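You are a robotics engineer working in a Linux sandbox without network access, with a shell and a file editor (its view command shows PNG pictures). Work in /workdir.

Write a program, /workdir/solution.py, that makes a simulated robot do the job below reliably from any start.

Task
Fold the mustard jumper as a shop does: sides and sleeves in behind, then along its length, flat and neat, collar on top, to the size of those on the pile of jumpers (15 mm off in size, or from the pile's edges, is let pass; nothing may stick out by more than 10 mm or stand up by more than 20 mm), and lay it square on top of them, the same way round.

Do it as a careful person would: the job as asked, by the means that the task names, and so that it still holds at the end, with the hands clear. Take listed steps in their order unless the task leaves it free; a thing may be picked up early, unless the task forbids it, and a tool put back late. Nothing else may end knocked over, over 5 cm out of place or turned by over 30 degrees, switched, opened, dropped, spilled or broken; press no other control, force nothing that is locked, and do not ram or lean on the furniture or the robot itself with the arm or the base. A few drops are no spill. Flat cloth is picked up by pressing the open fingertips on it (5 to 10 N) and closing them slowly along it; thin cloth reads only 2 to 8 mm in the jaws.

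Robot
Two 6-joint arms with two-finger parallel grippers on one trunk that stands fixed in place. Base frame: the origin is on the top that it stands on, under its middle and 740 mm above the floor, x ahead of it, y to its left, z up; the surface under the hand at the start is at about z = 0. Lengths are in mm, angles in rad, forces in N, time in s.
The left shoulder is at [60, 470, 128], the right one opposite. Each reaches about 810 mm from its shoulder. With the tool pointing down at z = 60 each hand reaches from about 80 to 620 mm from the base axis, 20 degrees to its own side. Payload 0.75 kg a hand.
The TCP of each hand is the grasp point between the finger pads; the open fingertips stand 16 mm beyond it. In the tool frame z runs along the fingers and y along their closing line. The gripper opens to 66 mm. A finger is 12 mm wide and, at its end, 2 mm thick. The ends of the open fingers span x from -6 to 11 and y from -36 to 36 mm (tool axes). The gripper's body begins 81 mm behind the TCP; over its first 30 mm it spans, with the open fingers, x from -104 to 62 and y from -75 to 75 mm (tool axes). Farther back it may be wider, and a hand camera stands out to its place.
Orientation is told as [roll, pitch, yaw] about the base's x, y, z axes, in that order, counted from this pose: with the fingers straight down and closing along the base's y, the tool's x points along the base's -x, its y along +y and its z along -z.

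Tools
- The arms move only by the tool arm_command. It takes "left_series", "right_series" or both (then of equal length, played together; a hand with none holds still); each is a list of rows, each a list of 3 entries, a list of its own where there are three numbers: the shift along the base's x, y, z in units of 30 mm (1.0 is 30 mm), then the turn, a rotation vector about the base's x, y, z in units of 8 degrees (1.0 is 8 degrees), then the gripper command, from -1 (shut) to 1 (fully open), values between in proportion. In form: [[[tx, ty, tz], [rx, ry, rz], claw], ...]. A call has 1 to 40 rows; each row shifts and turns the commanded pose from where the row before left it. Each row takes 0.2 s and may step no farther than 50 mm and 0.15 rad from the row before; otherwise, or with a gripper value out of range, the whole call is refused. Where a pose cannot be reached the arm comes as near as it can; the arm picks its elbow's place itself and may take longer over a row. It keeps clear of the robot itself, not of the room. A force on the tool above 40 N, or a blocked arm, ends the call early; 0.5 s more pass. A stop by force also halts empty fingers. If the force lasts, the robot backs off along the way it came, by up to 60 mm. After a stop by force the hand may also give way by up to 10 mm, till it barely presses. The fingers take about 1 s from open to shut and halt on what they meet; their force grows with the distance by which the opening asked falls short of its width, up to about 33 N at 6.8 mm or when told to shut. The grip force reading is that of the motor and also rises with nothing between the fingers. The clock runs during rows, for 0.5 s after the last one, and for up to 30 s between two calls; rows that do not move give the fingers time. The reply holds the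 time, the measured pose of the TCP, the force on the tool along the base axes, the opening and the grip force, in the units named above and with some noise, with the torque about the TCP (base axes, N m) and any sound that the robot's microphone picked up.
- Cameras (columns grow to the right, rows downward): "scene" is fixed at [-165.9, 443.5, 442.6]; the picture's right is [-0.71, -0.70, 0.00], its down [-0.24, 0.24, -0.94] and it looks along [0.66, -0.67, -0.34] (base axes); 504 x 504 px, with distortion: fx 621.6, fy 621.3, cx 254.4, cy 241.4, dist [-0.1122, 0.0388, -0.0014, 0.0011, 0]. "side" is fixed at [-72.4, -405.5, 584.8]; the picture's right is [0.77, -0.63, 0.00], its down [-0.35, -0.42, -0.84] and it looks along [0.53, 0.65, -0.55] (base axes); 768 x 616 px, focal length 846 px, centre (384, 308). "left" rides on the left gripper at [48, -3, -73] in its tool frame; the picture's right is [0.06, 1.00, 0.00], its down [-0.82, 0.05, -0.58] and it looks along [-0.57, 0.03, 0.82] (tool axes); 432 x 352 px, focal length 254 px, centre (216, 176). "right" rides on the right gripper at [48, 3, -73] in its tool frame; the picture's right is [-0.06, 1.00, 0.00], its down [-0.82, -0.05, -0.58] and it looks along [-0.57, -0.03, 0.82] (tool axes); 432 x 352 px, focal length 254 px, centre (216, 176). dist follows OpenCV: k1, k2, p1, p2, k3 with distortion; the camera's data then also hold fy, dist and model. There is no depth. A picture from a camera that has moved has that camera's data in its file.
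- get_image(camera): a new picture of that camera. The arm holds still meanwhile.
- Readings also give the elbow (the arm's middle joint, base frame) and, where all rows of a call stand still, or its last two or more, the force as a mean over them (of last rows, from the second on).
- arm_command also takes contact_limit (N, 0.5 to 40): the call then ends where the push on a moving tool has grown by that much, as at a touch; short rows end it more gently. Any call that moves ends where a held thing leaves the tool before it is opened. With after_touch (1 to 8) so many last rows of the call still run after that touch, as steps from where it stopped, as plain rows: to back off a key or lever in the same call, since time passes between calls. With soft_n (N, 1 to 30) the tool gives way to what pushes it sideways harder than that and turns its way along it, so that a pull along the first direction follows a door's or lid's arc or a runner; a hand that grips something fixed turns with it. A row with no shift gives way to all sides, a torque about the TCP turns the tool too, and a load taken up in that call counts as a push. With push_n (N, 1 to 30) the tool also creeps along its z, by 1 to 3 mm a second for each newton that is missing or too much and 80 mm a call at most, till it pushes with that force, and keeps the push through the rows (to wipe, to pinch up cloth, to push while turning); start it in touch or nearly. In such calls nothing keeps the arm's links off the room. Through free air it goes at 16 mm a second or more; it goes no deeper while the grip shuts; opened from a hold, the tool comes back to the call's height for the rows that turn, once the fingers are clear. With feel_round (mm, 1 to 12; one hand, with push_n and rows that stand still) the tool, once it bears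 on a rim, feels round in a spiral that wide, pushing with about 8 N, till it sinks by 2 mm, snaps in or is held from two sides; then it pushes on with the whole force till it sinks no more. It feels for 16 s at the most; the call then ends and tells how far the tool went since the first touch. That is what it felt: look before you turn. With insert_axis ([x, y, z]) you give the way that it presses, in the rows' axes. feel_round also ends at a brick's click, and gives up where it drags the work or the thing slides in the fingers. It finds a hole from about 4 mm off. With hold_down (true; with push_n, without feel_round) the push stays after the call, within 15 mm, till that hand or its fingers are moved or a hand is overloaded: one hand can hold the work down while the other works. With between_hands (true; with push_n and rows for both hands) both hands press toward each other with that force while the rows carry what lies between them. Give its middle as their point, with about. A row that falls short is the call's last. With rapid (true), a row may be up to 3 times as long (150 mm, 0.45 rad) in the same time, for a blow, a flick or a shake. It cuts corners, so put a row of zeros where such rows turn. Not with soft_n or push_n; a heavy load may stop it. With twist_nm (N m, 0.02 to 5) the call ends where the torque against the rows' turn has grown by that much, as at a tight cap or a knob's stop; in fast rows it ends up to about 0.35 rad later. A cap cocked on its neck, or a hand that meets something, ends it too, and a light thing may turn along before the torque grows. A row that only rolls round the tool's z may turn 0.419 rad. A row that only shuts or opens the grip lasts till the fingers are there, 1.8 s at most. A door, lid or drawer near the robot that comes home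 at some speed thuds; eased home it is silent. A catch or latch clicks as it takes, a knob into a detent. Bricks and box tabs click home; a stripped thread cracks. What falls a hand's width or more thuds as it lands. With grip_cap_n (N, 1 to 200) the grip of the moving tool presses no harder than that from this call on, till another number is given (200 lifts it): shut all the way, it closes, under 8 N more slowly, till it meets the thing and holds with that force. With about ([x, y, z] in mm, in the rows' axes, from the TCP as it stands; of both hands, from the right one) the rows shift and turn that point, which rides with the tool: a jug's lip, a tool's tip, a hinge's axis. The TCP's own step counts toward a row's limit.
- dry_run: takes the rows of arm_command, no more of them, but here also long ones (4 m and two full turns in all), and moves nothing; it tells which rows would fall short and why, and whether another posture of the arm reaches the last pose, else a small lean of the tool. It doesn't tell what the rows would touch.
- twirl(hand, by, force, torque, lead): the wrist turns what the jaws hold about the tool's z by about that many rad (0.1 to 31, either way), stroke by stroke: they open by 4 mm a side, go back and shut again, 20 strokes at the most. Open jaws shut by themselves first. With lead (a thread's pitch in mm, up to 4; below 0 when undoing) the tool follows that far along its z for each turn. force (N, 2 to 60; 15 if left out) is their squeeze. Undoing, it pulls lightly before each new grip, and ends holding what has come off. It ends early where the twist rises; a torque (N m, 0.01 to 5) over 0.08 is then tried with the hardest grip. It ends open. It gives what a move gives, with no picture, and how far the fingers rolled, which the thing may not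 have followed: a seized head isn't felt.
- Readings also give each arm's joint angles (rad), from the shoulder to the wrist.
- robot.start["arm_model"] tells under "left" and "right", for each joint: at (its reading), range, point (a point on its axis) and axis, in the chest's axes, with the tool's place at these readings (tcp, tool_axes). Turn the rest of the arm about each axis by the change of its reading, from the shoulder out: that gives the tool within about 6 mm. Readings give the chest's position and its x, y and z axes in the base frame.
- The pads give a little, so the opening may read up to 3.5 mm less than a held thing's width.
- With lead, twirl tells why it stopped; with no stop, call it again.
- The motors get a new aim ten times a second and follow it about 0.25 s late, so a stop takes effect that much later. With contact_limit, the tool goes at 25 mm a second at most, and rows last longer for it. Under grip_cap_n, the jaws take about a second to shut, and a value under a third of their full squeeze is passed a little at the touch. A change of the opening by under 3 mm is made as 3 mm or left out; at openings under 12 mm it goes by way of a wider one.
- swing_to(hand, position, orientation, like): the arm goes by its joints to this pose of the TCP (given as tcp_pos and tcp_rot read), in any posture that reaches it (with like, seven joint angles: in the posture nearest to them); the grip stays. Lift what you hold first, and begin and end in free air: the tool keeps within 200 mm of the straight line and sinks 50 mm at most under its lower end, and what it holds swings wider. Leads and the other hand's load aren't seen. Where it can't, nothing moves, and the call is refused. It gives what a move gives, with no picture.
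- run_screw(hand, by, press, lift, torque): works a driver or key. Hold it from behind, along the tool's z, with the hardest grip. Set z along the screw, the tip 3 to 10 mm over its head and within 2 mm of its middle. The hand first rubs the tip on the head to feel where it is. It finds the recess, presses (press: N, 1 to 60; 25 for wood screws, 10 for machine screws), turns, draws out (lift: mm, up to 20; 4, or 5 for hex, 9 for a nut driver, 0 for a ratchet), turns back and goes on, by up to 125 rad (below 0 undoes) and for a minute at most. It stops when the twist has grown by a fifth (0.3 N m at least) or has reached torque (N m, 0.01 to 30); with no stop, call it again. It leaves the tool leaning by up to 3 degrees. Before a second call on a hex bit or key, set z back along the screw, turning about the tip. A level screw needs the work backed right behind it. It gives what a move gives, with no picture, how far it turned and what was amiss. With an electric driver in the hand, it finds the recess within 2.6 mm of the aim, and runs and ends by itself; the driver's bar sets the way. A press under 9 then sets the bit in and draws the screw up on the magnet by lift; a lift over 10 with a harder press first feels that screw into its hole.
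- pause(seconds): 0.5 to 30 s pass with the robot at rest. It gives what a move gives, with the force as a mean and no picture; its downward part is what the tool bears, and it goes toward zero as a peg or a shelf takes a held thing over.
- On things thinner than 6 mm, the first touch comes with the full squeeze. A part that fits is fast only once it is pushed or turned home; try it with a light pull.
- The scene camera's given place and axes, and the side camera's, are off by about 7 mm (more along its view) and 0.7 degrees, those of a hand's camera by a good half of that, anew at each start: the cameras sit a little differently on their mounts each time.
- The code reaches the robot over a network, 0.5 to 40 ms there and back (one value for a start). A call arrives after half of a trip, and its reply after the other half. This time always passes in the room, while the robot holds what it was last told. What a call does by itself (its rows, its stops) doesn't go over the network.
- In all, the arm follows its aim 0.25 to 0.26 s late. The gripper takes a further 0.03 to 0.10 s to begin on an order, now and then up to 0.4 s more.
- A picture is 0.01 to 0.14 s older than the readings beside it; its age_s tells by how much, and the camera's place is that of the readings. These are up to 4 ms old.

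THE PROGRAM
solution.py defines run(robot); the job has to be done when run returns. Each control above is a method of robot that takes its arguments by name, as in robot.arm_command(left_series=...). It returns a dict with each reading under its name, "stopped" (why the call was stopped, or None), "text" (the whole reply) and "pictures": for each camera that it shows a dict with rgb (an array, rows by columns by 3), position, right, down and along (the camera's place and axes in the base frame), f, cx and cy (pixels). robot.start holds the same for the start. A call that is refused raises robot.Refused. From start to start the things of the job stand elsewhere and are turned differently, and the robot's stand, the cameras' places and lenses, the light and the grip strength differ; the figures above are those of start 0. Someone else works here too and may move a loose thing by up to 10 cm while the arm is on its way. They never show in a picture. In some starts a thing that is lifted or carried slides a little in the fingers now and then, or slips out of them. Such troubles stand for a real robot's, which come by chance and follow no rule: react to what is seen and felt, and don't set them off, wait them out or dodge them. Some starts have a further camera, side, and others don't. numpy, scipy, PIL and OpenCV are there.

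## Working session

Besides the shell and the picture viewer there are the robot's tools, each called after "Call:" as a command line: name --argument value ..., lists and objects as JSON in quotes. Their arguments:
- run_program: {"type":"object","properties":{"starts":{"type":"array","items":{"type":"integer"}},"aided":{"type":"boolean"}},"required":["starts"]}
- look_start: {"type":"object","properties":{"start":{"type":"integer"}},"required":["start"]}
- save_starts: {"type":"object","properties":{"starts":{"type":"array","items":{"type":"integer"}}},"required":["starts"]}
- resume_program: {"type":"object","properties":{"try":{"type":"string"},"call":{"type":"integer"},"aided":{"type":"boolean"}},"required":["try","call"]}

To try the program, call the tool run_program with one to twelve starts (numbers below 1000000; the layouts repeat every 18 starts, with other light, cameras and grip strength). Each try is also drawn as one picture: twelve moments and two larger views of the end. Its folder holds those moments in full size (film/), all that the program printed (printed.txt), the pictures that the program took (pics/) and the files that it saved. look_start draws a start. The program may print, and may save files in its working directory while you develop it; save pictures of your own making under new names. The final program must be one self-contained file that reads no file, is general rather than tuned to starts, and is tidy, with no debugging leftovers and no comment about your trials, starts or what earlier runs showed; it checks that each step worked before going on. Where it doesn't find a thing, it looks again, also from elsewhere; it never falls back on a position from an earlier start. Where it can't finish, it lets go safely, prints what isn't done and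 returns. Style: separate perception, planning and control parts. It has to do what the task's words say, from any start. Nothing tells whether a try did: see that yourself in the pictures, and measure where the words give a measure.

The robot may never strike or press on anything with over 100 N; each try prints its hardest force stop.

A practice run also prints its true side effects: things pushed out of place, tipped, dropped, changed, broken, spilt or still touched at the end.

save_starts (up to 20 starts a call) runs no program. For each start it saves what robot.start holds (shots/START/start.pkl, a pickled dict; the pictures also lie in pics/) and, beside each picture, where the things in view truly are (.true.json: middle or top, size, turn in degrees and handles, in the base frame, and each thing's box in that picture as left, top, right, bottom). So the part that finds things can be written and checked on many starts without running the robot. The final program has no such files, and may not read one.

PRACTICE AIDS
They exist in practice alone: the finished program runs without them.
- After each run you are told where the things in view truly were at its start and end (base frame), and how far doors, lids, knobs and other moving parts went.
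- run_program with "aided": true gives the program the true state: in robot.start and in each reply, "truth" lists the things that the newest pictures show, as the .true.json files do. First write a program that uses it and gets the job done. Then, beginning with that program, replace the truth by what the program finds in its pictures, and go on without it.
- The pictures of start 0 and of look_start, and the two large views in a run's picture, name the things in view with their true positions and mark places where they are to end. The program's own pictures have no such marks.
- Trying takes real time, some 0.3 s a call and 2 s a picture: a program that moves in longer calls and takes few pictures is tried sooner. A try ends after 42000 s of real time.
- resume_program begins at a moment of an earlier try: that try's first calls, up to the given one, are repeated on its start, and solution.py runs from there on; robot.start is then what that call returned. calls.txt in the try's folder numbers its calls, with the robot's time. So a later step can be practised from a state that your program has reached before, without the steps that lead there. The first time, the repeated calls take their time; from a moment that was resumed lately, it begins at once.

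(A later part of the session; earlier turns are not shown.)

View /tmp/c.png

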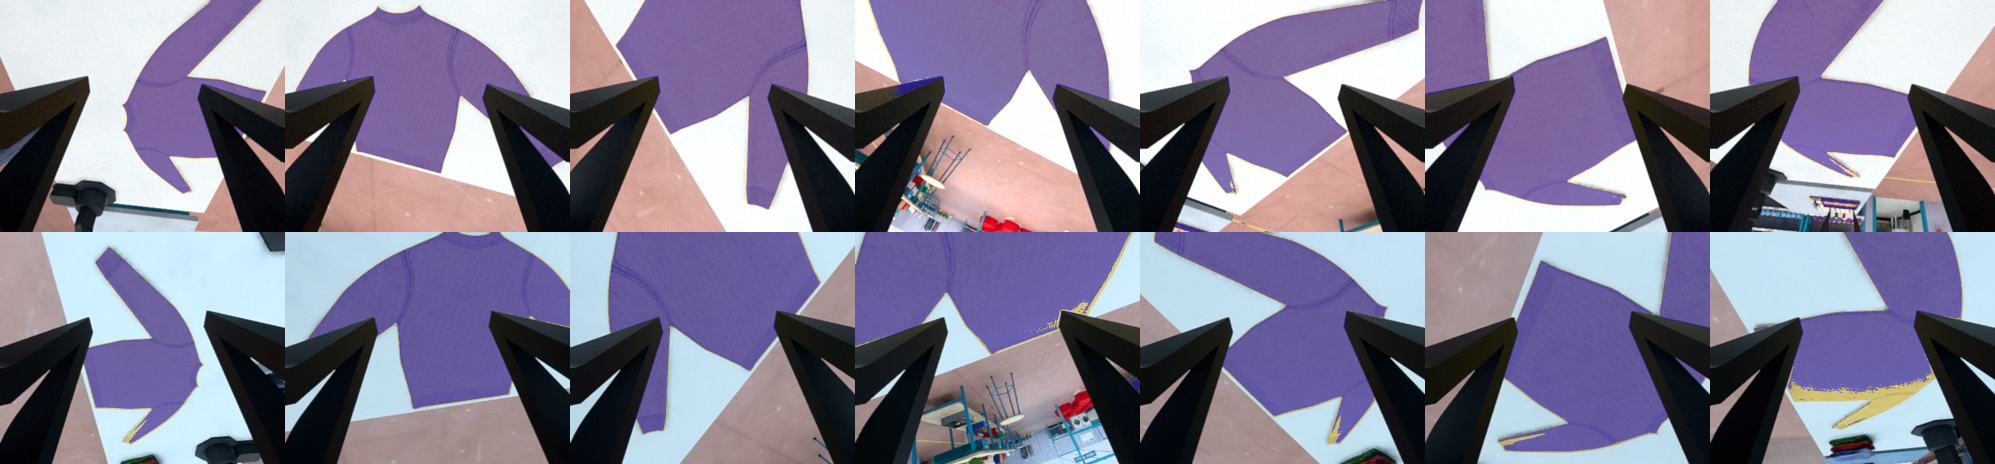

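```bash
cd /workdir/dev; nproc; sed -n 225,326p ../runs/058_start219/calls.txt | awk '{printf "%s:%s:%s ", $1,$2,substr($4,1,3)}'; echo; ls ../runs/058_start219/pics | grep png | tr '\n' ' '; echo; ls ../runs/058_start219/film; for n in 218 219 223 224 225 226; do ls ../runs/058_start$n/pics | grep -c side; done; cat wrap_solution.txt; sed -n 120,200p wrap.py; cat relay.py | head -60; cat exp.py | head -40; grep END ../runs/05[0-2]*/log.txt ../runs/057*/log.txt | cut -c1-120
```

```text
2
225:292.5:arm 226:292.5:get 227:293.7:arm 228:294.5:arm 229:295.2:arm 230:296.2:arm 231:296.9:arm 232:297.8:arm 233:298.5:arm 234:299.3:arm 235:300.0:arm 236:300.8:arm 237:301.5:arm 238:302.2:arm 239:308.1:arm 240:309.7:arm 241:313.0:arm 242:313.0:get 243:313.8:arm 244:314.8:arm 245:314.8:get 246:320.9:arm 247:320.9:get 248:321.0:get 249:324.2:arm 250:324.2:get 251:324.3:get 252:327.0:arm 253:327.0:get 254:327.1:get 255:328.5:arm 256:329.2:arm 257:330.1:arm 258:330.8:arm 259:331.8:arm 260:332.6:arm 261:333.3:arm 262:334.1:arm 263:336.5:arm 264:337.3:arm 265:346.3:arm 266:347.4:arm 267:348.2:arm 268:348.9:arm 269:349.7:arm 270:355.2:arm 271:357.1:arm 272:358.6:arm 273:359.8:arm 274:360.6:arm 275:361.3:arm 276:362.3:arm 277:363.0:arm 278:363.8:arm 279:364.5:arm 280:365.4:arm 281:366.1:arm 282:366.9:arm 283:367.6:arm 284:369.2:arm 285:370.2:arm 286:371.4:arm 287:372.1:arm 288:372.9:arm 289:373.8:arm 290:374.6:arm 291:375.3:arm 292:376.1:arm 293:376.8:arm 294:377.6:arm 295:378.4:arm 296:379.1:arm 297:379.9:arm 298:380.8:arm 299:381.6:arm 300:383.4:arm 301:385.8:arm 302:391.5:arm 303:391.5:get 304:392.7:arm 305:393.7:arm 306:393.7:get 307:399.5:arm 308:401.4:arm 309:402.4:arm 310:403.1:arm 311:403.9:arm 312:404.6:arm 313:405.4:arm 314:406.9:arm 315:408.1:arm 316:409.2:arm 317:410.5:arm 318:411.6:arm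 319:412.8:arm 320:414.0:arm 321:415.1:arm 322:416.1:arm 323:418.4:arm 324:420.2:arm 325:420.3:get 326:422.1:arm 
000_left.png 000_right.png 000_scene.png 000_side.png 002_left.png 003_right.png 006_left.png 007_right.png 009_left.png 010_right.png 012_left.png 013_right.png 016_left.png 017_right.png 020_left.png 021_right.png 023_left.png 024_right.png 027_left.png 030_left.png 032_left.png 034_left.png 049_left.png 050_right.png 053_left.png 076_left.png 077_right.png 080_right.png 104_left.png 105_right.png 108_left.png 109_right.png 123_left.png 124_right.png 127_right.png 128_left.png 148_left.png 149_right.png 152_left.png 153_right.png 165_left.png 166_right.png 168_left.png 169_right.png 187_left.png 188_right.png 191_left.png 192_right.png 210_left.png 211_right.png 213_left.png 214_right.png 230_left.png 231_right.png 233_left.png 234_right.png 251_left.png 252_right.png 256_left.png 258_left.png 275_left.png 278_left.png 280_left.png 281_right.png 283_left.png 284_right.png 287_left.png 288_right.png 340_left.png 343_left.png 363_left.png 
00_0s.png
01_33s.png
02_50s.png
03_76s.png
04_93s.png
05_123s.png
06_149s.png
07_191s.png
08_231s.png
09_289s.png
10_346s.png
11_422s.png
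2
2
2
2
2
2
import sys; sys.path.insert(0,'/workdir/dev')
import wrap, exp, fold
def run(robot):
    exp.extra()
    look=lambda tag:(lambda r,H,*a:wrap.S['step']=='lay' and wrap.snap(H.robot,tag,('left','right')))
    wrap.after(fold.Hands,'press',look('p0')); wrap.after(fold.Hands,'pinch',look('p1')); wrap.after(fold.Hands,'level',look('p2'))
    wrap.after(fold.Hands,'level',lambda r,H,*a:wrap.S['step'] in('lay','length') and wrap.snap(H.robot,wrap.S['step']+'_held'))
    wrap.run(robot)
"""Experiment: lay the packet again from the pile."""
import numpy as np, fold as F, wrap, exp
def plan(J,view,half_gap,splay,roll=10,inset=13):
    pile=J.pile.frame; P=pile.local(view.cast(view.edge(view.mustard),J.pile.height)); P=P[np.abs(P).max(1)<140]
    c=P[np.abs(P[:,0]-55)<8,1]; mid=(c.min()+c.max())/2; ways={}
    for h,s in F.SIDE.items():
        v=mid+s*half_gap; fold=P[np.abs(P[:,1]-v)<8,0].max()-inset
        way=[pile.pose((fold-u,v),J.pile_top+z,-s*90,splay,-s*r) for u,z,r in((0,10,roll),(3,40,roll),(18,90,5),(42,140,0),(70,180,0),(110,200,0))]
        rel=J.far_edges[h]-F.FOLD_OVERHANG[h]; b=s*(half_gap-1)-F.DRIFT
        way+=[pile.pose((u,b),J.pile_top+z,-s*90,splay,-s*t) for u,z,t in [(-115,200,0),(-135,190,0),(-135,146,0)]+[(rel+u,z,t) for u,z,t in F.DRAPE]]
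        ways[h]=np.array(way)
    return F.Carry(ways,46,(*26*pile.axes[0],18),32)
def relay(J,half_gap,splay):
    laid,view=J.look_at_laid_jumper(); F.bulges(view,J.pile,96); wrap.log('RELAY',half_gap,splay); c=plan(J,view,half_gap,splay)
    J.hands.travel({h:F.raised(w[0],w[0][2]+F.HOVER) for h,w in c.ways.items()},hold=1)
    J.hands.carry(c,F.PINCH_FORCE); J.pat_flat()
def install(variants):
    old=F.transfer; keep={}
    def transfer(*a): keep['far']=a[-1]; return old(*a)
    F.transfer=transfer
    def hook(J,name):
        if name=='square':
            J.far_edges=keep.get('far') or dict.fromkeys(F.HANDS,J.size[0]/2)
            for v in variants:
                try: relay(J,*v)
                except F.Setback: J.free_hands()
    return hook
def hang_snap():
    old=F.Hands.move
    def new(H,ways,step=45,**k):
        if step==25 and wrap.S['step']=='lay' and len(ways['left'])>10:
            old(H,{h:w[:7] for h,w in ways.items()},step=step,**k); wrap.snap(H.robot,'w',('side','scene')); old(H,{h:w[7:] for h,w in ways.items()},step=step,**k)
        else: old(H,ways,step=step,**k)
    F.Hands.move=new
"""Hooks for experiments."""
import numpy as np, fold as F, wrap
def install(**k):
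    for a,b in k.items(): assert hasattr(F,a),a; setattr(F,a,b)
def extra():
    def f(r,H,g,*a):
        wrap.snap(H.robot,wrap.S['step']+'_pat')
    wrap.after(F.Hands,'pat',f)
    wrap.after(F.Hands,'level',lambda r,H,hs:wrap.log('  level',wrap.state(H,hs)))
def measure(J,tag,below):
    H=J.hands; H.travel({'right':F.aside_pose('right',100)}); v,=J.look_down(below,J.pile_top+24+315,(0,))
    P=below.local(v.cast(v.edge(v.mustard),J.pile_top+22)); P=P[np.abs(P).max(1)<140]
    cut=lambda k,u:(lambda c:[int(c.min()),int(c.max())] if len(c) else [])(P[np.abs(P[:,k]-u)<5,1-k])
    wrap.log('  MEASURE',tag,*[cut(0,u) for u in(-62,-35,0,35,62)],'along',*[cut(1,u) for u in(-50,0,50)],wrap.truth())
    wrap.dump('m_'+tag,pic=wrap.S['pic']); wrap.snap(H.robot,'m_'+tag)
def tuck(J,f,u,half,z,pitch=10):
    H=J.hands; at=lambda v,z:{h:f.pose((u,s*v),J.pile_top+z,-s*90,pitch) for h,s in F.SIDE.items()}
    H.travel(at(128,60)); H.move(at(128,z),step=20); H.settle(F.HANDS); H.level({h:J.pile_top+z for h in F.HANDS})
    H.move(at(half,z),step=8); H.settle(F.HANDS,2); wrap.log('  tuck',wrap.state(H,F.HANDS)); wrap.snap(H.robot,'m_tuck')
    H.move({h:[at(125,z)[h],at(130,70)[h]] for h in F.HANDS},step=20)
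def watch():
    old=F.Hands.move
    def new(H,ways,step=45,**k):
        if step==25 and wrap.S['step']=='lay' and len(ways['left'])>10:
            for a,b in((0,3),(3,6),(6,8),(8,10),(10,12),(12,99)):
                old(H,{h:w[a:b] for h,w in ways.items()},step=step,**k); wrap.snap(H.robot,'w',('side','scene'))
        else: old(H,ways,step=step,**k)
    F.Hands.move=new
def tuck(J,f,us,half,z,pitch=10):
    H=J.hands; at=lambda u,v,z:{h:f.pose((u,s*v),J.pile_top+z,-s*90,pitch) for h,s in F.SIDE.items()}
    flat=lambda u,v:{h:F.raised(w,H.aim[h][2]) for h,w in at(u,v,0).items()}
    H.travel(at(us[0],140,60)); H.move(at(us[0],140,z),step=20)
    for u in us:
        H.move({h:[flat(u,130)[h],flat(u,113)[h]] for h in F.HANDS},step=20); H.settle(F.HANDS,3); H.level({h:J.pile_top+z for h in F.HANDS}); wrap.log('  tuck0',wrap.state(H,F.HANDS))
        H.move(flat(u,half),step=8); wrap.log('  tuck',wrap.state(H,F.HANDS),[f.local(H.arms[h].tips[:2]).round() for h in F.HANDS]); wrap.snap(H.robot,'m_tuck')
        H.move(flat(u,130),step=20)
    H.move(at(u,135,70),step=25)
../runs/057_start200/log.txt:END [] t 387 real 4434  T:M neck[194, 528, 86] c[289, 574, 92] top119 b(269,565,31) r(264,5
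../runs/057_start201/log.txt:END [] t 437 real 4560  T:M neck[381, 531, 78] c[496, 522, 91] top115 b(469,527,-2) r(465,5
../runs/057_start206/log.txt:END [] t 421 real 4565  T:M neck[250, 543, 85] c[356, 525, 93] top118 b(330,527,-7) r(323,5
../runs/057_start207/log.txt:END [] t 411 real 4520  T:M neck[223, 556, 84] c[323, 562, 93] top122 b(295,559,10) r(293,5
../runs/057_start209/log.txt:END [] t 409 real 4524  T:M neck[349, 549, 85] c[452, 589, 92] top116 b(428,588,15) r(426,5
../runs/057_start210/log.txt:END [] t 393 real 4451  T:M neck[217, 586, 91] c[319, 615, 91] top116 b(296,609,20) r(294,5
../runs/057_start211/log.txt:END [] t 408 real 4640  T:M neck[307, 520, 88] c[406, 558, 91] top116 b(372,550,15) r(370,5
../runs/057_start213/log.txt:END [] t 399 real 4699  T:M neck[296, 572, 97] c[391, 537, 92] top115 b(371,552,-25) r(371,
../runs/057_start214/log.txt:END [] t 411 real 4654  T:M neck[392, 651, 96] c[479, 591, 93] top121 b(456,597,-23) r(455,
../runs/057_start215/log.txt:END [] t 412 real 4481  T:M neck[371, 562, 88] c[468, 606, 92] top116 b(442,600,17) r(439,5
../runs/057_start216/log.txt:END [] t 401 real 4444  T:M neck[317, 564, 79] c[428, 557, 92] top117 b(401,555,2) r(397,55
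../runs/057_start220/log.txt:END [] t 401 real 4576  T:M neck[354, 610, 85] c[451, 568, 93] top121 b(432,576,-25) r(432,
```

```bash
cd /workdir/dev; python pre.py 058 2>&1 | tail -3; ls -la --time-style=full-iso ../runs | tail -60 | awk '{print $7,$9}' | cut -c1-8,19- | tr '\n' ' '
```

```text
18:13:19 053_start168 18:11:23 053_start169 18:08:01 053_start170 18:12:50 053_start171 18:17:43 053_start172 17:57:57 053_start173 19:57:09 054_start174 19:50:54 054_start175 19:59:14 054_start177 19:57:04 054_start178 19:53:09 054_start179 20:00:21 054_start180 20:08:31 055_start181 20:08:16 055_start182 20:08:15 055_start183 20:08:29 055_start184 20:08:31 055_start185 20:08:15 055_start186 20:08:30 055_start187 20:08:16 055_start188 20:08:16 055_start189 20:08:31 055_start190 20:08:29 055_start191 20:08:16 055_start194 21:30:30 056_start199 21:30:14 056_start200 21:33:31 056_start201 21:32:43 056_start202 21:33:20 056_start203 21:37:55 056_start204 21:33:19 056_start205 21:36:02 056_start206 21:38:13 056_start207 21:31:40 056_start208 21:31:53 056_start209 21:30:30 056_start212 22:57:32 057_start200 22:59:45 057_start201 22:59:52 057_start206 22:58:59 057_start207 22:59:02 057_start209 22:57:49 057_start210 23:01:06 057_start211 23:01:55 057_start213 23:01:10 057_start214 22:58:29 057_start215 22:57:52 057_start216 23:00:02 057_start220 00:19:05 058_start217 00:16:37 058_start218 00:16:55 058_start219 00:17:22 058_start221 00:17:36 058_start222 00:17:17 058_start223 00:17:07 058_start224 00:17:58 058_start225 00:15:08 058_start226 23:09:09 058_start227 00:17:37 058_start228 00:16:56 058_start229 
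```

View /workdir/runs/058_start219/film.png

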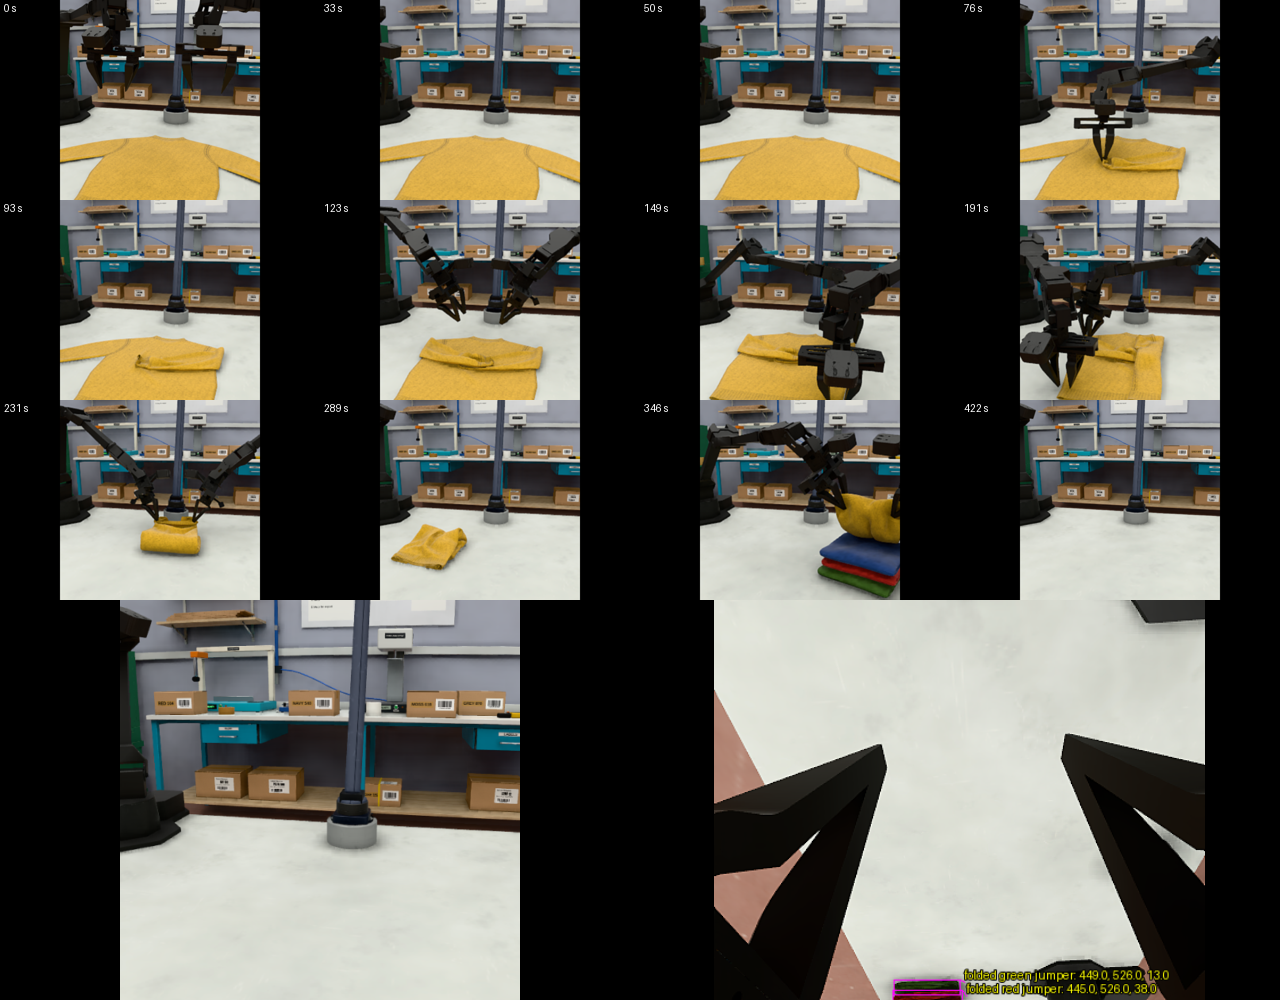

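```bash
cd /workdir/dev; cat > pattern.py <<'E'
import sys,glob,numpy as np
for r in sys.argv[1:]:
  for run in sorted(glob.glob(f'../runs/{r}_start*')):
    L=[l.split() for l in open(run+'/calls.txt') if l[0].isdigit()]; t=np.array([float(l[1]) for l in L]); d=np.diff(np.r_[0,t]); k=[l[3][:3] for l in L]
    c=[i for i in range(200,len(L)) if d[i]>8.3 and k[i]=='arm' and k[i-1]=='arm']
    if not c: continue
    i=c[-1]; a=max(j for j in range(i) if k[j]=='get')
    print(run[-3:],a+2,' '.join(f'{d[j]:.1f}'+('' if k[j]=='arm' else k[j][0]) for j in range(a+1,i)),f'[{i+1}]',' '.join(f'{d[j]:.1f}'+('' if k[j]=='arm' else k[j][0]) for j in range(i,min(len(L),i+14))))
E
python pattern.py 056 058; grep -A22 '== lay' ../runs/057_start211/log.txt | cut -c1-200
```

```text
199 248 1.2 0.7 0.8 0.9 0.7 0.7 0.7 2.3 0.7 [257] 8.8 1.0 0.8 0.7 0.7 1.1 1.8 1.4 1.1 0.7 0.7 0.8 1.0 0.9
200 248 1.2 0.7 0.9 0.7 0.7 0.7 2.4 0.8 [256] 8.8 1.1 0.8 0.7 0.7 1.5 1.8 1.7 1.2 0.7 0.9 0.7 0.7 0.7
201 266 1.2 0.8 0.7 0.8 0.9 0.7 0.8 0.7 2.3 0.8 [276] 8.8 1.3 0.8 0.7 1.0 0.9 1.8 1.4 1.2 0.7 0.7 1.0 0.9 0.8
202 255 1.2 0.8 0.9 0.7 0.8 0.7 0.7 0.7 0.8 1.8 0.7 [266] 9.0 0.7 0.7 0.7 0.8 1.3 1.8 1.3 1.2 0.7 1.0 0.8 0.7 0.7
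203 258 1.2 0.7 0.7 0.7 0.9 0.7 1.0 2.2 0.7 [267] 8.8 1.0 0.7 0.7 0.7 0.7 5.5 1.8 1.3 1.1 0.8 0.9 0.7 0.7
204 254 1.2 1.0 1.0 0.7 0.7 0.7 0.8 1.9 0.7 [263] 8.9 1.0 0.8 0.7 0.8 0.7 2.1 2.2 1.6 1.1 0.9 1.0 0.7 0.7
205 249 1.2 0.8 1.1 0.7 0.7 0.8 0.7 1.8 0.7 [258] 8.9 1.2 0.7 0.8 0.7 1.1 1.8 1.7 1.2 0.9 1.0 0.7 0.7 0.9
206 252 1.2 0.7 0.7 1.1 0.7 0.8 0.7 0.7 2.2 0.8 [262] 8.8 1.0 0.7 0.7 0.9 0.7 5.6 2.2 1.7 1.1 0.8 0.7 0.7 1.0
207 258 1.3 0.8 0.7 1.0 0.7 0.8 0.8 0.7 0.9 1.8 0.8 [269] 9.0 0.9 0.8 0.9 0.7 0.8 1.6 1.8 1.6 1.1 0.8 0.8 0.9 0.9
208 249 1.2 0.7 0.9 0.9 0.7 0.8 1.7 0.7 [257] 8.8 0.9 0.8 0.7 0.7 1.3 1.9 1.5 1.2 0.7 0.9 0.8 0.7 0.7
209 250 1.3 0.7 1.0 0.8 0.7 0.8 0.7 2.3 0.7 [259] 9.1 1.0 0.7 0.8 5.6 2.1 1.3 1.2 0.8 0.9 0.8 0.8 0.7 0.8
212 254 1.2 0.9 0.9 0.7 0.8 0.7 2.2 0.8 [262] 8.8 0.9 0.7 0.7 0.7 0.7 1.4 1.9 1.3 1.1 0.8 0.9 0.7 0.7
217 257 1.3 0.7 1.0 0.7 0.8 0.7 0.7 2.1 0.8 [266] 9.0 1.1 0.7 0.8 0.7 1.2 1.7 1.6 1.2 0.7 0.9 0.8 0.7 0.7
218 244 1.3 0.8 0.8 0.7 1.0 0.8 0.7 0.8 1.9 0.8 [254] 9.0 0.8 0.9 0.7 0.8 1.9 1.8 1.6 1.2 0.7 1.0 0.7 0.8 0.7
219 255 1.4 0.7 0.9 0.7 1.0 0.8 0.7 0.8 2.4 0.8 [265] 9.0 1.1 0.8 0.7 0.8 5.5 1.9 1.5 1.2 0.8 0.7 1.0 0.7 0.8
221 272 1.2 0.8 0.7 0.7 1.0 0.7 0.7 2.3 0.7 [281] 9.0 0.9 0.8 0.7 0.7 1.1 2.0 1.4 1.1 0.7 1.0 0.7 0.7 0.8
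222 266 1.2 0.7 1.0 0.8 0.7 0.7 2.4 0.7 [274] 9.1 1.0 0.8 0.8 0.7 0.7 1.1 1.8 1.5 1.2 0.7 0.9 0.7 0.8
223 242 1.4 0.8 0.7 1.0 0.7 0.8 1.7 0.7 [250] 9.1 1.1 1.0 0.7 0.7 1.4 1.9 1.6 1.2 0.7 0.8 1.0 0.8 0.7
224 250 1.2 1.0 0.7 0.9 0.8 0.7 0.7 0.8 2.2 0.7 [260] 9.0 1.0 0.7 0.7 0.8 0.7 0.7 5.6 1.8 1.5 1.2 0.7 0.9 0.9
225 260 1.2 0.8 1.0 0.7 0.7 0.8 0.7 0.7 2.3 0.7 [270] 9.0 0.8 0.7 0.8 0.7 5.9 1.8 1.6 1.2 0.8 0.9 0.8 0.7 0.8
226 248 1.3 0.7 1.2 0.8 0.8 0.9 2.6 0.7 [256] 9.0 1.0 0.7 0.8 0.7 0.9 1.8 1.4 1.1 0.8 0.9 0.7 0.7 0.8
228 263 1.2 0.7 1.2 0.7 0.8 0.7 0.7 2.3 0.7 [272] 9.0 0.9 0.7 0.8 0.7 0.7 5.6 1.8 1.3 1.2 0.7 1.0 0.7 0.9
229 246 1.3 0.7 0.8 1.0 0.7 0.8 0.8 2.3 0.8 [255] 8.9 1.1 0.8 0.7 0.8 5.5 2.1 1.3 1.2 0.8 1.1 0.7 0.8 0.7
== lay call 253 t 303 real 2632
  top (342,165,-20.9) 169x164 h68  T:M neck[332, -166, 2] c[254, -147, 15] top50 b(340,166,-20) r(337,169,-19) g(342,162,-22)
  far 85.4 of 84.3
  far 83.9 of 84.3
  packet (287,-150,-4.5) 183x169 h0  T:M neck[332, -166, 2] c[254, -147, 15] top50 b(340,166,-20) r(337,169,-19) g(342,162,-22)
  across [-88, 85] [-83, 86] [-70, 81] along [-90, 89] [-94, 94] [-95, 91] [-87, 92] [-80, 94]
  press |l [226, -94, 14] e[2, -2, 17] F17 g59.9 |r [212, -199, 11] e[2, 1, 13] F14 g59.9
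  hold |l [226, -96, 12] e[2, -4, 15] F13 g13.4
  hold |r [212, -196, 12] e[3, 3, 13] F10 g12.3
  hold |l [391, 200, 117] e[-3, -1, 4] F-1 g12.0 |r [358, 101, 117] e[-1, 0, 5] F1 g11.5
  level |l [397, 198, 104] e[2, -2, 9] F1 g12.0 |r [359, 100, 98] e[0, -1, -5] F4 g11.5
== pat call 290 t 344 real 3707
  press |l [404, 198, 90] e[1, -1, 14] F8 g65.8 |r [365, 100, 91] e[1, 3, 17] F8 g65.8
  press |l [353, 218, 89] e[1, -1, 14] F11 g65.8 |r [313, 118, 87] e[0, 2, 8] F12 g65.8
== square call 321 t 370 real 4508
  top (352,158,-19.5) 173x169 h93  T:M neck[270, 180, 88] c[372, 153, 91] top115 b(340,166,-20) r(337,169,-19) g(342,162,-22)
  bulges 94 0 0 [-90  87] [-77, 77] [-81, 80] [-85, 81] [-88, 85] [-90, 85]
  bulges 99 0 0 [-90  87] [-77, 77] [-81, 80] [-85, 81] [-88, 85] [-90, 85]
== return call 325 t 378 real 4514
  top (352,158,-19.4) 173x169 h93  T:M neck[270, 180, 88] c[372, 153, 91] top115 b(340,166,-20) r(337,169,-19) g(342,162,-22)
  press |l [308, 33, 3] e[0, -1, 10] F7 g66.1
   slid |l [332, 98, 2] e[-3, -3, -2] F6 g66.1
   slid |l [348, 141, 2] e[-4, -2, -4] F4 g66.1
```

```bash
cd /workdir/dev; cat > pattern2.py <<'E'
import sys,glob,numpy as np
for r in sys.argv[1:]:
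  for run in sorted(glob.glob(f'../runs/{r}_start*')):
    L=[l.split() for l in open(run+'/calls.txt') if l[0].isdigit()]; t=np.array([float(l[1]) for l in L]); d=np.diff(np.r_[0,t]); k=[l[3][:3] for l in L]
    c=[i for i in range(200,len(L)) if d[i]>8.3 and k[i]=='arm']
    if not c: continue
    i=c[-1]
    print(r,run[-3:],f'[{i+1}]',' '.join(f'{d[j]:.1f}' if k[j]=='arm' else k[j][0] for j in range(i,min(len(L),i+18))))
E
python pattern2.py 057 054 053 048 047; grep -h TEXT ../runs/057*/log.txt ../runs/053*/log.txt 2>/dev/null| sed 's/[0-9.]\+/N/g' | sort | uniq -c | sort -rn | head -20
```

```text
057 200 [261] 9.0 1.1 0.8 0.7 0.7 g g g 0.9 1.8 g 1.4 1.1 0.7 1.0 0.7 0.7 0.7
057 201 [279] 8.9 1.1 0.8 0.7 0.8 g g g 1.0 1.8 g 1.4 1.2 0.9 0.8 0.7 0.7 0.8
057 206 [278] 8.9 0.9 0.7 0.8 0.7 g g g 1.0 1.9 g 1.8 1.3 0.7 1.0 0.7 0.8 0.7
057 207 [273] 9.0 0.7 0.8 0.8 0.7 g g g 5.6 1.8 g 1.5 1.1 0.8 1.0 0.8 0.8 0.8
057 209 [269] 9.1 0.9 0.9 0.9 0.7 g g g 5.6 1.8 g 1.4 1.2 0.7 1.0 0.9 0.8 0.7
057 210 [268] 9.1 1.0 0.7 0.8 0.8 g g g 1.7 2.0 g 1.4 1.2 0.7 1.0 0.7 0.8 0.7
057 211 [279] 9.2 1.2 0.7 0.8 0.7 0.7 g g g 1.9 2.4 g 1.6 1.1 0.9 0.9 0.7 0.9
057 213 [284] 9.0 0.7 0.7 0.8 0.7 g g g 1.0 1.8 g 1.4 1.2 0.7 1.0 0.7 0.8 0.7
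057 214 [286] 9.1 0.9 0.7 0.8 g g g 1.2 2.0 g 1.3 1.2 0.7 1.0 0.9 0.7 0.8 0.7
057 215 [284] 8.9 1.3 0.7 0.8 0.7 g g g 5.6 1.9 g 1.7 1.2 0.7 0.8 0.9 0.7 0.8
057 216 [266] 9.0 0.8 0.7 0.8 0.7 0.8 g g g 1.4 1.8 g 1.4 1.1 0.8 1.0 0.7 0.8
057 220 [279] 8.8 0.8 0.7 1.0 0.7 g g g 5.5 1.8 g 1.6 1.2 0.7 0.8 0.9 0.8 0.7
054 174 [274] 9.1 0.9 0.7 0.8 0.7 0.7 6.4 1.7 1.8 1.1 0.8 0.9 0.7 0.7 0.8 0.7 0.7 0.7
054 175 [266] 8.9 1.1 0.7 0.7 0.8 0.7 1.1 1.9 1.4 1.2 0.7 1.0 0.7 0.7 0.8 0.7 0.8 0.7
054 177 [258] 8.9 0.9 0.8 0.7 0.7 1.1 1.8 1.6 1.1 0.8 0.9 0.7 0.8 0.7 0.7 0.7 0.7 0.8
054 178 [288] 8.9 0.9 0.8 0.7 0.7 0.8 0.9 1.8 1.3 1.2 0.9 0.8 0.7 0.7 0.7 0.8 0.7 0.7
054 179 [293] 9.0 1.2 0.7 0.7 0.8 1.1 1.8 1.3 1.1 0.8 0.7 0.9 0.7 0.8 0.7 0.7 0.7 0.7
054 180 [273] 8.9 1.2 0.7 0.7 0.8 0.9 1.8 1.3 1.2 0.7 1.0 0.7 0.7 0.8 0.7 0.7 0.7 0.8
053 162 [271] 8.9 1.3 0.8 0.8 0.8 0.9 1.6 g 1.6 1.1 0.8 0.9 0.8 0.7 0.8 0.7 0.7 0.8
053 163 [287] 8.8 1.2 0.8 0.8 0.7 1.0 1.5 g 1.3 1.2 0.7 0.7 1.0 0.7 0.8 0.8 0.7 0.7
053 164 [277] 9.0 1.1 0.7 0.8 0.8 6.4 1.6 g 1.8 1.2 0.8 1.0 0.7 0.8 0.8 0.7 0.8 0.7
053 165 [281] 8.9 1.3 0.8 0.7 0.7 5.5 1.6 g 1.5 1.2 0.8 1.0 0.7 0.7 0.8 0.7 0.7 0.7
053 166 [316] 9.1 0.9 0.7 0.8 0.7 1.8 1.6 g 1.4 1.1 0.9 0.7 0.9 0.8 0.7 0.8 0.8 0.7
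053 167 [285] 9.0 1.3 0.7 0.8 1.1 1.6 g 1.5 1.2 0.8 0.7 1.0 0.7 0.9 0.7 0.8 0.7 0.8
053 168 [312] 8.9 1.1 0.7 0.7 0.8 0.7 0.9 1.6 g 1.5 1.2 0.7 0.9 0.7 0.8 0.7 0.7 0.7
053 169 [288] 9.0 1.3 0.8 0.8 0.7 0.7 1.8 1.6 g 1.6 1.1 0.8 1.0 0.7 1.0 0.7 0.8 0.7
053 170 [284] 9.1 1.3 0.9 0.7 0.8 0.9 1.7 g 1.6 1.2 0.8 0.9 0.7 0.8 0.7 0.7 0.8 0.7
053 171 [281] 8.9 0.9 0.7 0.8 0.7 6.0 1.5 g 1.6 1.1 0.8 0.7 0.9 0.8 0.8 0.7 0.8 0.7
053 172 [298] 8.8 1.0 0.7 0.8 0.7 5.5 1.8 g 1.6 1.2 0.7 1.0 0.7 0.8 0.7 0.7 0.8 0.7
053 173 [273] 9.0 1.1 0.8 0.8 0.8 5.5 1.6 g 1.5 1.2 0.8 0.9 0.8 0.7 0.8 0.8 0.7 0.8
047 162 [288] 9.0 1.4 0.8 0.7 0.7 1.0 1.6 1.7 1.2 0.7 0.8 0.9 0.8 0.7 0.7 0.7 0.8 0.7
047 163 [278] 9.0 1.1 0.7 0.8 0.7 0.7 1.0 1.6 1.6 1.1 0.8 0.7 1.2 0.7 0.7 0.8 0.7 0.7
047 164 [262] 9.0 1.4 0.8 0.8 0.7 0.8 5.5 1.6 1.7 1.2 0.8 0.7 1.0 0.7 0.8 0.8 0.7 0.8
047 165 [317] 8.9 1.5 0.8 0.7 0.9 1.7 1.7 1.2 0.7 1.0 0.7 0.7 0.7 0.8 0.7 0.7 0.7 0.8
047 166 [292] 8.9 1.1 0.8 0.7 0.8 0.7 6.0 1.5 1.6 1.2 0.8 1.0 0.8 0.7 0.7 0.8 0.7 0.7
047 167 [281] 8.9 1.4 0.7 0.8 1.1 1.7 1.8 1.2 1.0 0.8 0.7 0.8 0.7 0.8 0.7 0.8 0.7 0.7
047 168 [269] 8.9 1.3 0.8 0.7 0.7 0.9 1.6 1.4 1.1 0.7 0.7 1.0 0.7 0.7 0.8 0.7 0.7 0.7
047 169 [285] 8.9 1.4 0.7 0.9 0.7 1.8 1.7 1.8 1.2 0.7 1.0 0.7 0.8 0.7 0.8 0.7 0.8 0.7
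047 170 [258] 9.1 1.2 0.7 0.7 0.8 2.2 1.6 1.6 1.1 0.9 0.9 0.8 0.7 0.7 0.8 0.7 0.7 0.8
047 171 [285] 9.0 1.1 0.7 0.8 0.7 0.9 1.6 1.4 1.2 0.9 1.0 0.7 0.7 0.7 0.7 0.8 0.7 0.7
047 172 [259] 8.9 1.1 0.7 0.7 1.4 1.6 1.5 1.2 0.7 1.0 0.7 0.8 0.7 0.7 0.8 0.7 0.7 0.8
047 173 [296] 8.9 1.5 0.7 0.8 0.7 1.0 1.6 1.8 1.1 1.0 1.0 0.7 0.8 0.7 0.8 0.7 0.7 0.8
      1    TEXT left hand out of reach, approached as far as the arm can: row N (row N: joint N at its end (N is at the shoulder); short by N mm and N rad)
```

```bash
cd /workdir/dev; python - <<'E'
import numpy as np
for n in (219,217):
    L=[l.split() for l in open(f'../runs/058_start{n}/calls.txt') if l[0].isdigit()]; t=np.array([float(l[1]) for l in L]); d=np.diff(np.r_[0,t]); k=[l[3][:3] for l in L]
    print(n,' '.join(f'{d[j]:.1f}' if k[j]=='arm' else k[j][0] for j in range(len(L))))
E
```

```text
219 3.4 g g 3.8 g g 2.2 g g 2.5 g g 2.9 g g 2.5 g g 2.1 g g 12.5 g 6.3 g 1.5 g 3.3 g 1.3 0.9 0.7 0.8 0.7 0.8 0.7 0.8 0.7 1.6 3.3 g g 1.9 2.6 g 1.4 0.9 0.8 0.7 0.8 0.7 0.8 1.1 0.8 7.1 0.7 0.8 0.7 0.8 0.9 1.8 6.1 g g 1.6 2.6 g 1.3 0.8 0.7 1.0 0.7 0.8 0.7 0.8 0.7 1.1 0.8 6.5 0.8 0.8 0.9 0.7 1.0 1.8 5.8 g g 3.5 g g 1.3 0.9 0.8 0.7 1.0 0.8 0.7 0.8 0.9 1.2 1.4 2.7 g g 5.2 g g 1.3 0.8 0.8 0.8 1.1 0.8 1.2 0.8 1.1 0.8 3.9 0.8 0.7 0.7 1.0 1.6 5.4 g g 3.7 g g 1.2 0.8 0.7 1.0 0.7 0.8 0.8 1.4 1.3 2.9 g g 5.0 g g 1.3 0.7 0.8 1.0 0.9 0.8 0.7 5.5 0.8 4.3 0.7 0.8 1.1 1.6 5.3 g g 2.9 g g 1.3 0.7 0.8 0.9 0.8 0.7 0.8 1.3 0.8 7.1 0.7 0.9 0.7 1.0 1.8 2.3 g g 3.4 g g 1.2 0.8 0.9 0.8 0.7 0.8 0.8 0.7 0.9 0.8 4.8 1.6 3.3 g g 3.2 g g 1.2 1.0 0.8 0.7 0.8 0.7 0.8 0.7 0.8 0.7 0.8 0.7 4.2 1.7 3.1 g g 1.5 5.5 g 3.3 g 1.2 0.8 0.7 1.0 0.7 0.9 0.7 0.8 0.7 0.8 0.7 0.7 5.9 1.6 3.3 g 0.8 1.0 g 6.1 g g 3.2 g g 2.7 g g 1.4 0.7 0.9 0.7 1.0 0.8 0.7 0.8 2.4 0.8 9.0 1.1 0.8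 0.7 0.8 5.5 1.9 1.5 1.2 0.8 0.7 1.0 0.7 0.8 0.7 0.9 0.7 0.8 0.7 1.6 1.0 1.2 0.7 0.8 0.9 0.8 0.7 0.8 0.7 0.8 0.8 0.7 0.8 0.9 0.8 1.8 2.4 5.7 g 1.2 1.0 g 5.8 1.9 1.0 0.7 0.8 0.7 0.8 1.5 1.2 1.1 1.3 1.1 1.2 1.2 1.1 1.0 2.3 1.8 g 1.8
217 3.3 g g 3.9 g g 2.3 g g 2.4 g g 2.9 g g 2.4 g g 2.2 g g 11.9 g 1.5 g 1.4 g 3.3 g 1.2 1.0 0.7 0.7 0.8 0.7 0.7 1.0 0.7 0.7 0.7 1.6 3.7 g g 1.3 2.6 g 1.4 0.7 0.8 0.9 0.7 0.8 0.7 0.7 1.3 0.8 6.5 0.8 0.9 0.7 0.8 0.9 1.7 6.0 g g 1.8 2.6 g 1.3 1.0 0.8 0.7 0.7 0.7 0.8 1.1 0.7 6.7 0.7 5.6 1.7 6.3 g g 3.2 g g 1.2 0.8 0.7 0.7 1.0 0.7 0.8 0.7 0.7 0.7 1.4 1.4 2.7 g g 5.2 g g 1.3 0.7 1.0 0.7 0.8 0.7 1.1 0.7 4.1 0.8 0.9 1.6 5.7 g g 3.6 g g 1.2 0.7 0.8 0.7 0.9 0.8 0.7 0.8 1.1 1.4 2.8 g g 5.0 g g 1.3 1.0 0.7 0.8 1.0 0.7 0.7 0.8 1.1 0.7 3.9 0.7 0.7 0.7 5.6 1.5 5.4 g g 3.0 g g 1.2 0.8 0.8 0.7 1.0 0.7 0.7 1.3 0.8 7.0 0.7 0.8 0.7 1.0 1.8 2.2 g g 3.3 g g 1.2 1.0 0.7 0.7 0.8 0.7 0.7 0.7 0.8 0.7 4.6 1.6 3.2 g g 3.1 g g 1.4 1.0 0.7 0.7 1.0 0.7 0.7 0.8 0.7 0.7 0.8 0.7 0.7 0.7 4.1 1.6 3.1 g g 1.5 3.0 g 3.2 g 1.3 0.7 0.8 0.9 0.7 0.7 0.8 0.7 0.7 0.7 0.8 0.7 0.7 0.8 5.8 1.6 3.2 g 0.8 1.0 g 6.1 g g 3.1 g g 2.8 g g 1.3 0.7 1.0 0.7 0.8 0.7 0.7 2.1 0.8 9.0 1.1 0.7 0.8 0.7 1.2 1.7 1.6 1.2 0.7 0.9 0.8 0.7 0.7 0.8 0.7 0.7 0.7 1.8 1.0 1.1 0.9 0.8 0.7 0.7 0.9 0.8 0.7 0.7 0.8 0.7 0.7 1.8 2.4 5.6 g 5.7 g g 1.7 0.7 1.5 1.7 1.2 0.7 0.7 1.4 1.6 2.3 5.7 g 1.2 0.9 g 6.2 1.9 0.9 0.8 0.7 0.7 1.6 1.1 1.1 1.2 1.1 1.1 1.2 1.1 1.2 2.3 1.8 g 1.6
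```

```bash
cd /workdir/dev; ls -lad --time-style=full-iso ../runs/04[0-9]* ../runs/05[0-3]* | awk '{print $7,$9}' | cut -c1-8,19- | sed 's/..\/runs\///' | tr '\n' ' '; echo; for r in 049 050 051 052 043 044 045 046; do grep -h '^==\|END' ../runs/${r}_*/log.txt | cut -c1-50 | tr '\n' ';'; echo; done; ls ../runs/057_start211 | tr '\n' ' '; cat sheet.py look.py | head -60
```

```text
07:24:08 040_start147 07:41:20 041_start147 07:56:05 042_start147 08:12:15 043_start147 08:29:11 044_start147 08:45:30 045_start147 08:59:15 046_start147 10:56:52 047_start162 10:53:17 047_start163 10:51:12 047_start164 11:00:35 047_start165 11:00:25 047_start166 10:52:02 047_start167 10:45:47 047_start168 10:55:52 047_start169 10:49:06 047_start170 10:52:34 047_start171 10:49:14 047_start172 10:58:23 047_start173 13:16:56 048_start162 13:23:36 048_start163 13:26:28 048_start164 13:18:03 048_start165 13:28:54 048_start166 13:32:17 048_start167 13:21:55 048_start168 13:29:10 048_start169 13:31:09 048_start170 13:28:19 048_start171 13:23:34 048_start172 13:25:21 048_start173 14:22:17 049_start173 15:06:20 050_start173 15:18:54 051_start173 15:32:34 052_start173 17:55:13 053_start162 18:11:46 053_start163 18:05:31 053_start164 18:07:48 053_start165 18:17:30 053_start166 18:06:00 053_start167 18:13:19 053_start168 18:11:23 053_start169 18:08:01 053_start170 18:12:50 053_start171 18:17:43 053_start172 17:57:57 053_start173 




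== lay call 275 t 0 real 0;== pat call 303 t 370 real 588;== square call 330;END [] t 394 real 918  T:M neck[271, 201, 78] c[37;
== lay call 275 t 0 real 0;== pat call 304 t 366 real 662;== square call 332;END [] t 392 real 969  T:M neck[277, 199, 82] c[37;
== lay call 275 t 0 real 0;== pat call 321 t 368 real 622;== square call 347;END [] t 392 real 933  T:M neck[276, 204, 83] c[37;
== lay call 275 t 0 real 0;== pat call 303 t 365 real 474;== square call 331;END [] t 390 real 777  T:M neck[275, 202, 80] c[37;
000_cal_left.pkl 001_cal_right.pkl 002_cal_left.pkl 003_cal_right.pkl 004_cal_left.pkl 005_cal_right.pkl 006_cal_left.pkl 007_cal_right.pkl 008_cal_left.pkl 009_cal_right.pkl 010_cal_left.pkl 011_cal_right.pkl 012_cal_left.pkl 013_cal_right.pkl 014_pile_left.pkl 015_pile_left.pkl 016_pile_left.pkl 017_pile_left.pkl 018_pile_pat_side.pkl 019_sleeveL_left.pkl 020_sleeveL_right.pkl 021_sleeveL_map.pkl 022_sleeveL_left.pkl 023_sleeveL_left.pkl 024_sleeveL_right.pkl 025_sleeveL_map.pkl 026_sleeveL_end_side.pkl 027_sleeveR_right.pkl 028_sleeveR_left.pkl 029_sleeveR_right.pkl 030_sleeveR_map.pkl 031_sleeveR_end_side.pkl 032_side1_left.pkl 033_side1_right.pkl 034_side1_left.pkl 035_side1_right.pkl 036_side1_map.pkl 037_side1_right.pkl 038_side1_left.pkl 039_side1_left.pkl 040_side1_right.pkl 041_side1_map.pkl 042_side1_end_side.pkl 043_side2_left.pkl 044_side2_right.pkl 045_side2_left.pkl 046_side2_right.pkl 047_side2_map.pkl 048_side2_left.pkl 049_side2_right.pkl 050_side2_left.pkl 051_side2_right.pkl 052_side2_map.pkl 053_side2_end_side.pkl 054_length_left.pkl 055_length_right.pkl 056_length_held_side.pkl 057_length_left.pkl 058_length_right.pkl 059_length_map.pkl 060_length_end_side.pkl 061_turn_left.pkl 062_turn_right.pkl 063_turn_left.pkl 064_turn_right.pkl 065_turn_map.pkl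 066_turn_left.pkl 067_turn_right.pkl 068_turn_left.pkl 069_turn_right.pkl 070_turn_map.pkl 071_turn_end_side.pkl 072_fetch_left.pkl 073_fetch_left.pkl 074_fetch_left.pkl 075_lay_left.pkl 076_lay_left.pkl 077_lay_right.pkl 078_lay_left.pkl 079_lay_right.pkl 080_lay_map.pkl 081_lay_left.pkl 082_lay_right.pkl 083_p0_left.pkl 084_p0_right.pkl 085_p1_left.pkl 086_p1_right.pkl 087_p2_left.pkl 088_p2_right.pkl 089_lay_held_side.pkl 090_lay_end_side.pkl 091_pat_pat_side.pkl 092_pat_pat_side.pkl 093_pat_end_side.pkl 094_square_left.pkl 095_square_end_side.pkl 096_return_left.pkl 097_return_left.pkl 098_return_end_side.pkl 099_clear_end_side.pkl calls.txt ck_cal.pk ck_clear.pk ck_fetch.pk ck_lay.pk ck_length.pk ck_pat.pk ck_pile.pk ck_return.pk ck_side1.pk ck_side2.pk ck_sleeveL.pk ck_sleeveR.pk ck_square.pk ck_turn.pk film film.png fold_copy.txt log.txt pics printed.txt solution.py """sheet.py RUNS PATTERNS COLS WIDTH -> /tmp/s.png"""
import sys,glob,pickle,cv2,numpy as np,os
from util import project
runs=[]
for r in sys.argv[1].split(','): runs+=sorted(glob.glob(r if r[0]=='/' else f'/workdir/runs/{r}'+('' if 'start' in r else '_*')),key=lambda x:int(x.split('start')[-1]))
pat=sys.argv[2]; cols=int(sys.argv[3]); W=int(sys.argv[4])//cols; H=int(W*float(os.environ.get('A',.85))); ims=[]
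def top(pics,lo,hi,z):
    X,Y=np.meshgrid(np.arange(hi[0],lo[0],-1.),np.arange(hi[1],lo[1],-1.),indexing='ij'); col=np.zeros(X.shape+(3,),np.uint8); best=np.full(X.shape,1e9)
    for p in pics:
        uv=np.nan_to_num(project(p,np.stack([X,Y,X*0+z],-1)),nan=-10).astype(np.float32)-.5; c=cv2.remap(p['rgb'],uv[...,0],uv[...,1],cv2.INTER_CUBIC)
        d=np.hypot(X-p['position'][0],Y-p['position'][1])+1000*(cv2.dilate((c.max(2)<45).astype(np.uint8),np.ones((9,9)))>0); k=d<best; best[k]=d[k]; col[k]=c[k]
    col[((X.round()%50==0)&(Y.round()%6==0))|((Y.round()%50==0)&(X.round()%6==0))]=0
    return col
for run in runs:
  fs=[]
  for p in pat.split(','):
    p,_,k=p.partition('@'); g=sorted(glob.glob(f'{run}/*_{p}.pkl')); fs+=g if not k else g[int(k):][:1] or [None]
  for f in fs:
    if f is None: ims.append(np.zeros((H,W,3),np.uint8)); continue
    d=pickle.load(open(f,'rb'))
    if 'pics' in d:
        C=d['shape']; lo,hi=C.min(0)-20,C.max(0)+20; im=top(d['pics'],lo,hi,d['z']); I=(hi-C[::4]).astype(int); im[I[:,0],I[:,1]]=(0,0,255)
    else:
        im=d['pic']['rgb']
        if not os.environ.get('FULL'):
            h=cv2.cvtColor(im,cv2.COLOR_RGB2HSV); m=((h[...,0]>16)&(h[...,0]<32)&(h[...,1]>150)&(h[...,2]>70)).astype(np.uint8)
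            n,l,st,_=cv2.connectedComponentsWithStats(m); k=[i for i in range(1,n) if st[i,4]>.25*st[1:,4].max()]
            if k: x,y,w,hh=cv2.boundingRect(np.isin(l,k).astype(np.uint8)); im=im[max(0,y-25):y+hh+30,max(0,x-25):x+w+25]
    k=min(W/im.shape[1],H/im.shape[0]); im=cv2.resize(im,None,fx=k,fy=k,interpolation=cv2.INTER_AREA if k<1 else cv2.INTER_CUBIC)
    c=np.zeros((H,W,3),np.uint8); c[:im.shape[0],:im.shape[1]]=im[:H,:W]
    cv2.putText(c,run.split('start')[-1]+' '+os.path.basename(f)[:-4],(2,H-4),0,.42,(255,0,255),1); ims.append(c)
while len(ims)%cols: ims.append(np.zeros((H,W,3),np.uint8))
cv2.imwrite('/tmp/s.png',np.vstack([np.hstack(ims[i:i+cols]) for i in range(0,len(ims),cols)])[:,:,::-1])
from core import *
from util import project
from scipy.spatial import cKDTree
from scipy.ndimage import map_coordinates
X0,X1,Y0,Y1=0,700,-560,760
GX,GY=np.meshgrid(np.arange(X0,X1,1.),np.arange(Y0,Y1,1.),indexing='ij')
def classes(rgb):
    big=cv2.resize(rgb,None,fx=2,fy=2,interpolation=cv2.INTER_CUBIC); h=cv2.cvtColor(big,cv2.COLOR_RGB2HSV)
    m=((h[...,0]>12)&(h[...,0]<34)&(h[...,1]>120)&(h[...,2]>60)).astype(np.uint8)
    dark=cv2.morphologyEx((big.max(2)<85).astype(np.uint8),cv2.MORPH_OPEN,np.ones((7,7)))
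    dark=cv2.dilate(dark,np.ones((15,15))); dark[:4]=dark[-4:]=1; dark[:,:4]=dark[:,-4:]=1
    return np.where(dark,0,np.where(m,2,1)).astype(np.uint8)
def hull(pics,z=4):
    yes=np.zeros(GX.shape,bool); no=yes.copy(); col=np.zeros(GX.shape+(3,),np.uint8); best=np.full(GX.shape,1e9)
    for p in pics:
        uv=np.nan_to_num(project(p,np.stack([GX,GY,np.full_like(GX,z)],-1)),nan=-10).astype(np.float32)
        c=cv2.remap(classes(p['rgb']),uv[...,0]*2-.5,uv[...,1]*2-.5,cv2.INTER_NEAREST); yes|=c==2; no|=c==1
        d=np.hypot(GX-p['position'][0],GY-p['position'][1]); k=(c>0)&(d<best); best[k]=d[k]
        col[k]=cv2.remap(p['rgb'],uv[...,0]-.5,uv[...,1]-.5,cv2.INTER_CUBIC)[k]
    m=cv2.morphologyEx((yes&~no).astype(np.uint8),cv2.MORPH_CLOSE,np.ones((5,5)))
    c=max(cv2.findContours(m,0,1)[0],key=cv2.contourArea)[:,0]
    seen=cv2.dilate(no.astype(np.uint8),np.ones((5,5)))[c[:,1],c[:,0]]>0
    return c[:,::-1]+[X0,Y0],seen,col
def survey(b,tag,u=180,v=0,half=150,z=330,hs=HANDS,zh=4):
    H=b.heading(); tg={}
    for h in hs:
        sg=1 if h=='left' else -1; p=b.W(u,v+sg*half,z); a=b.arm[h].aim; p0=p3(a[0],max(a[0][2],110))
```

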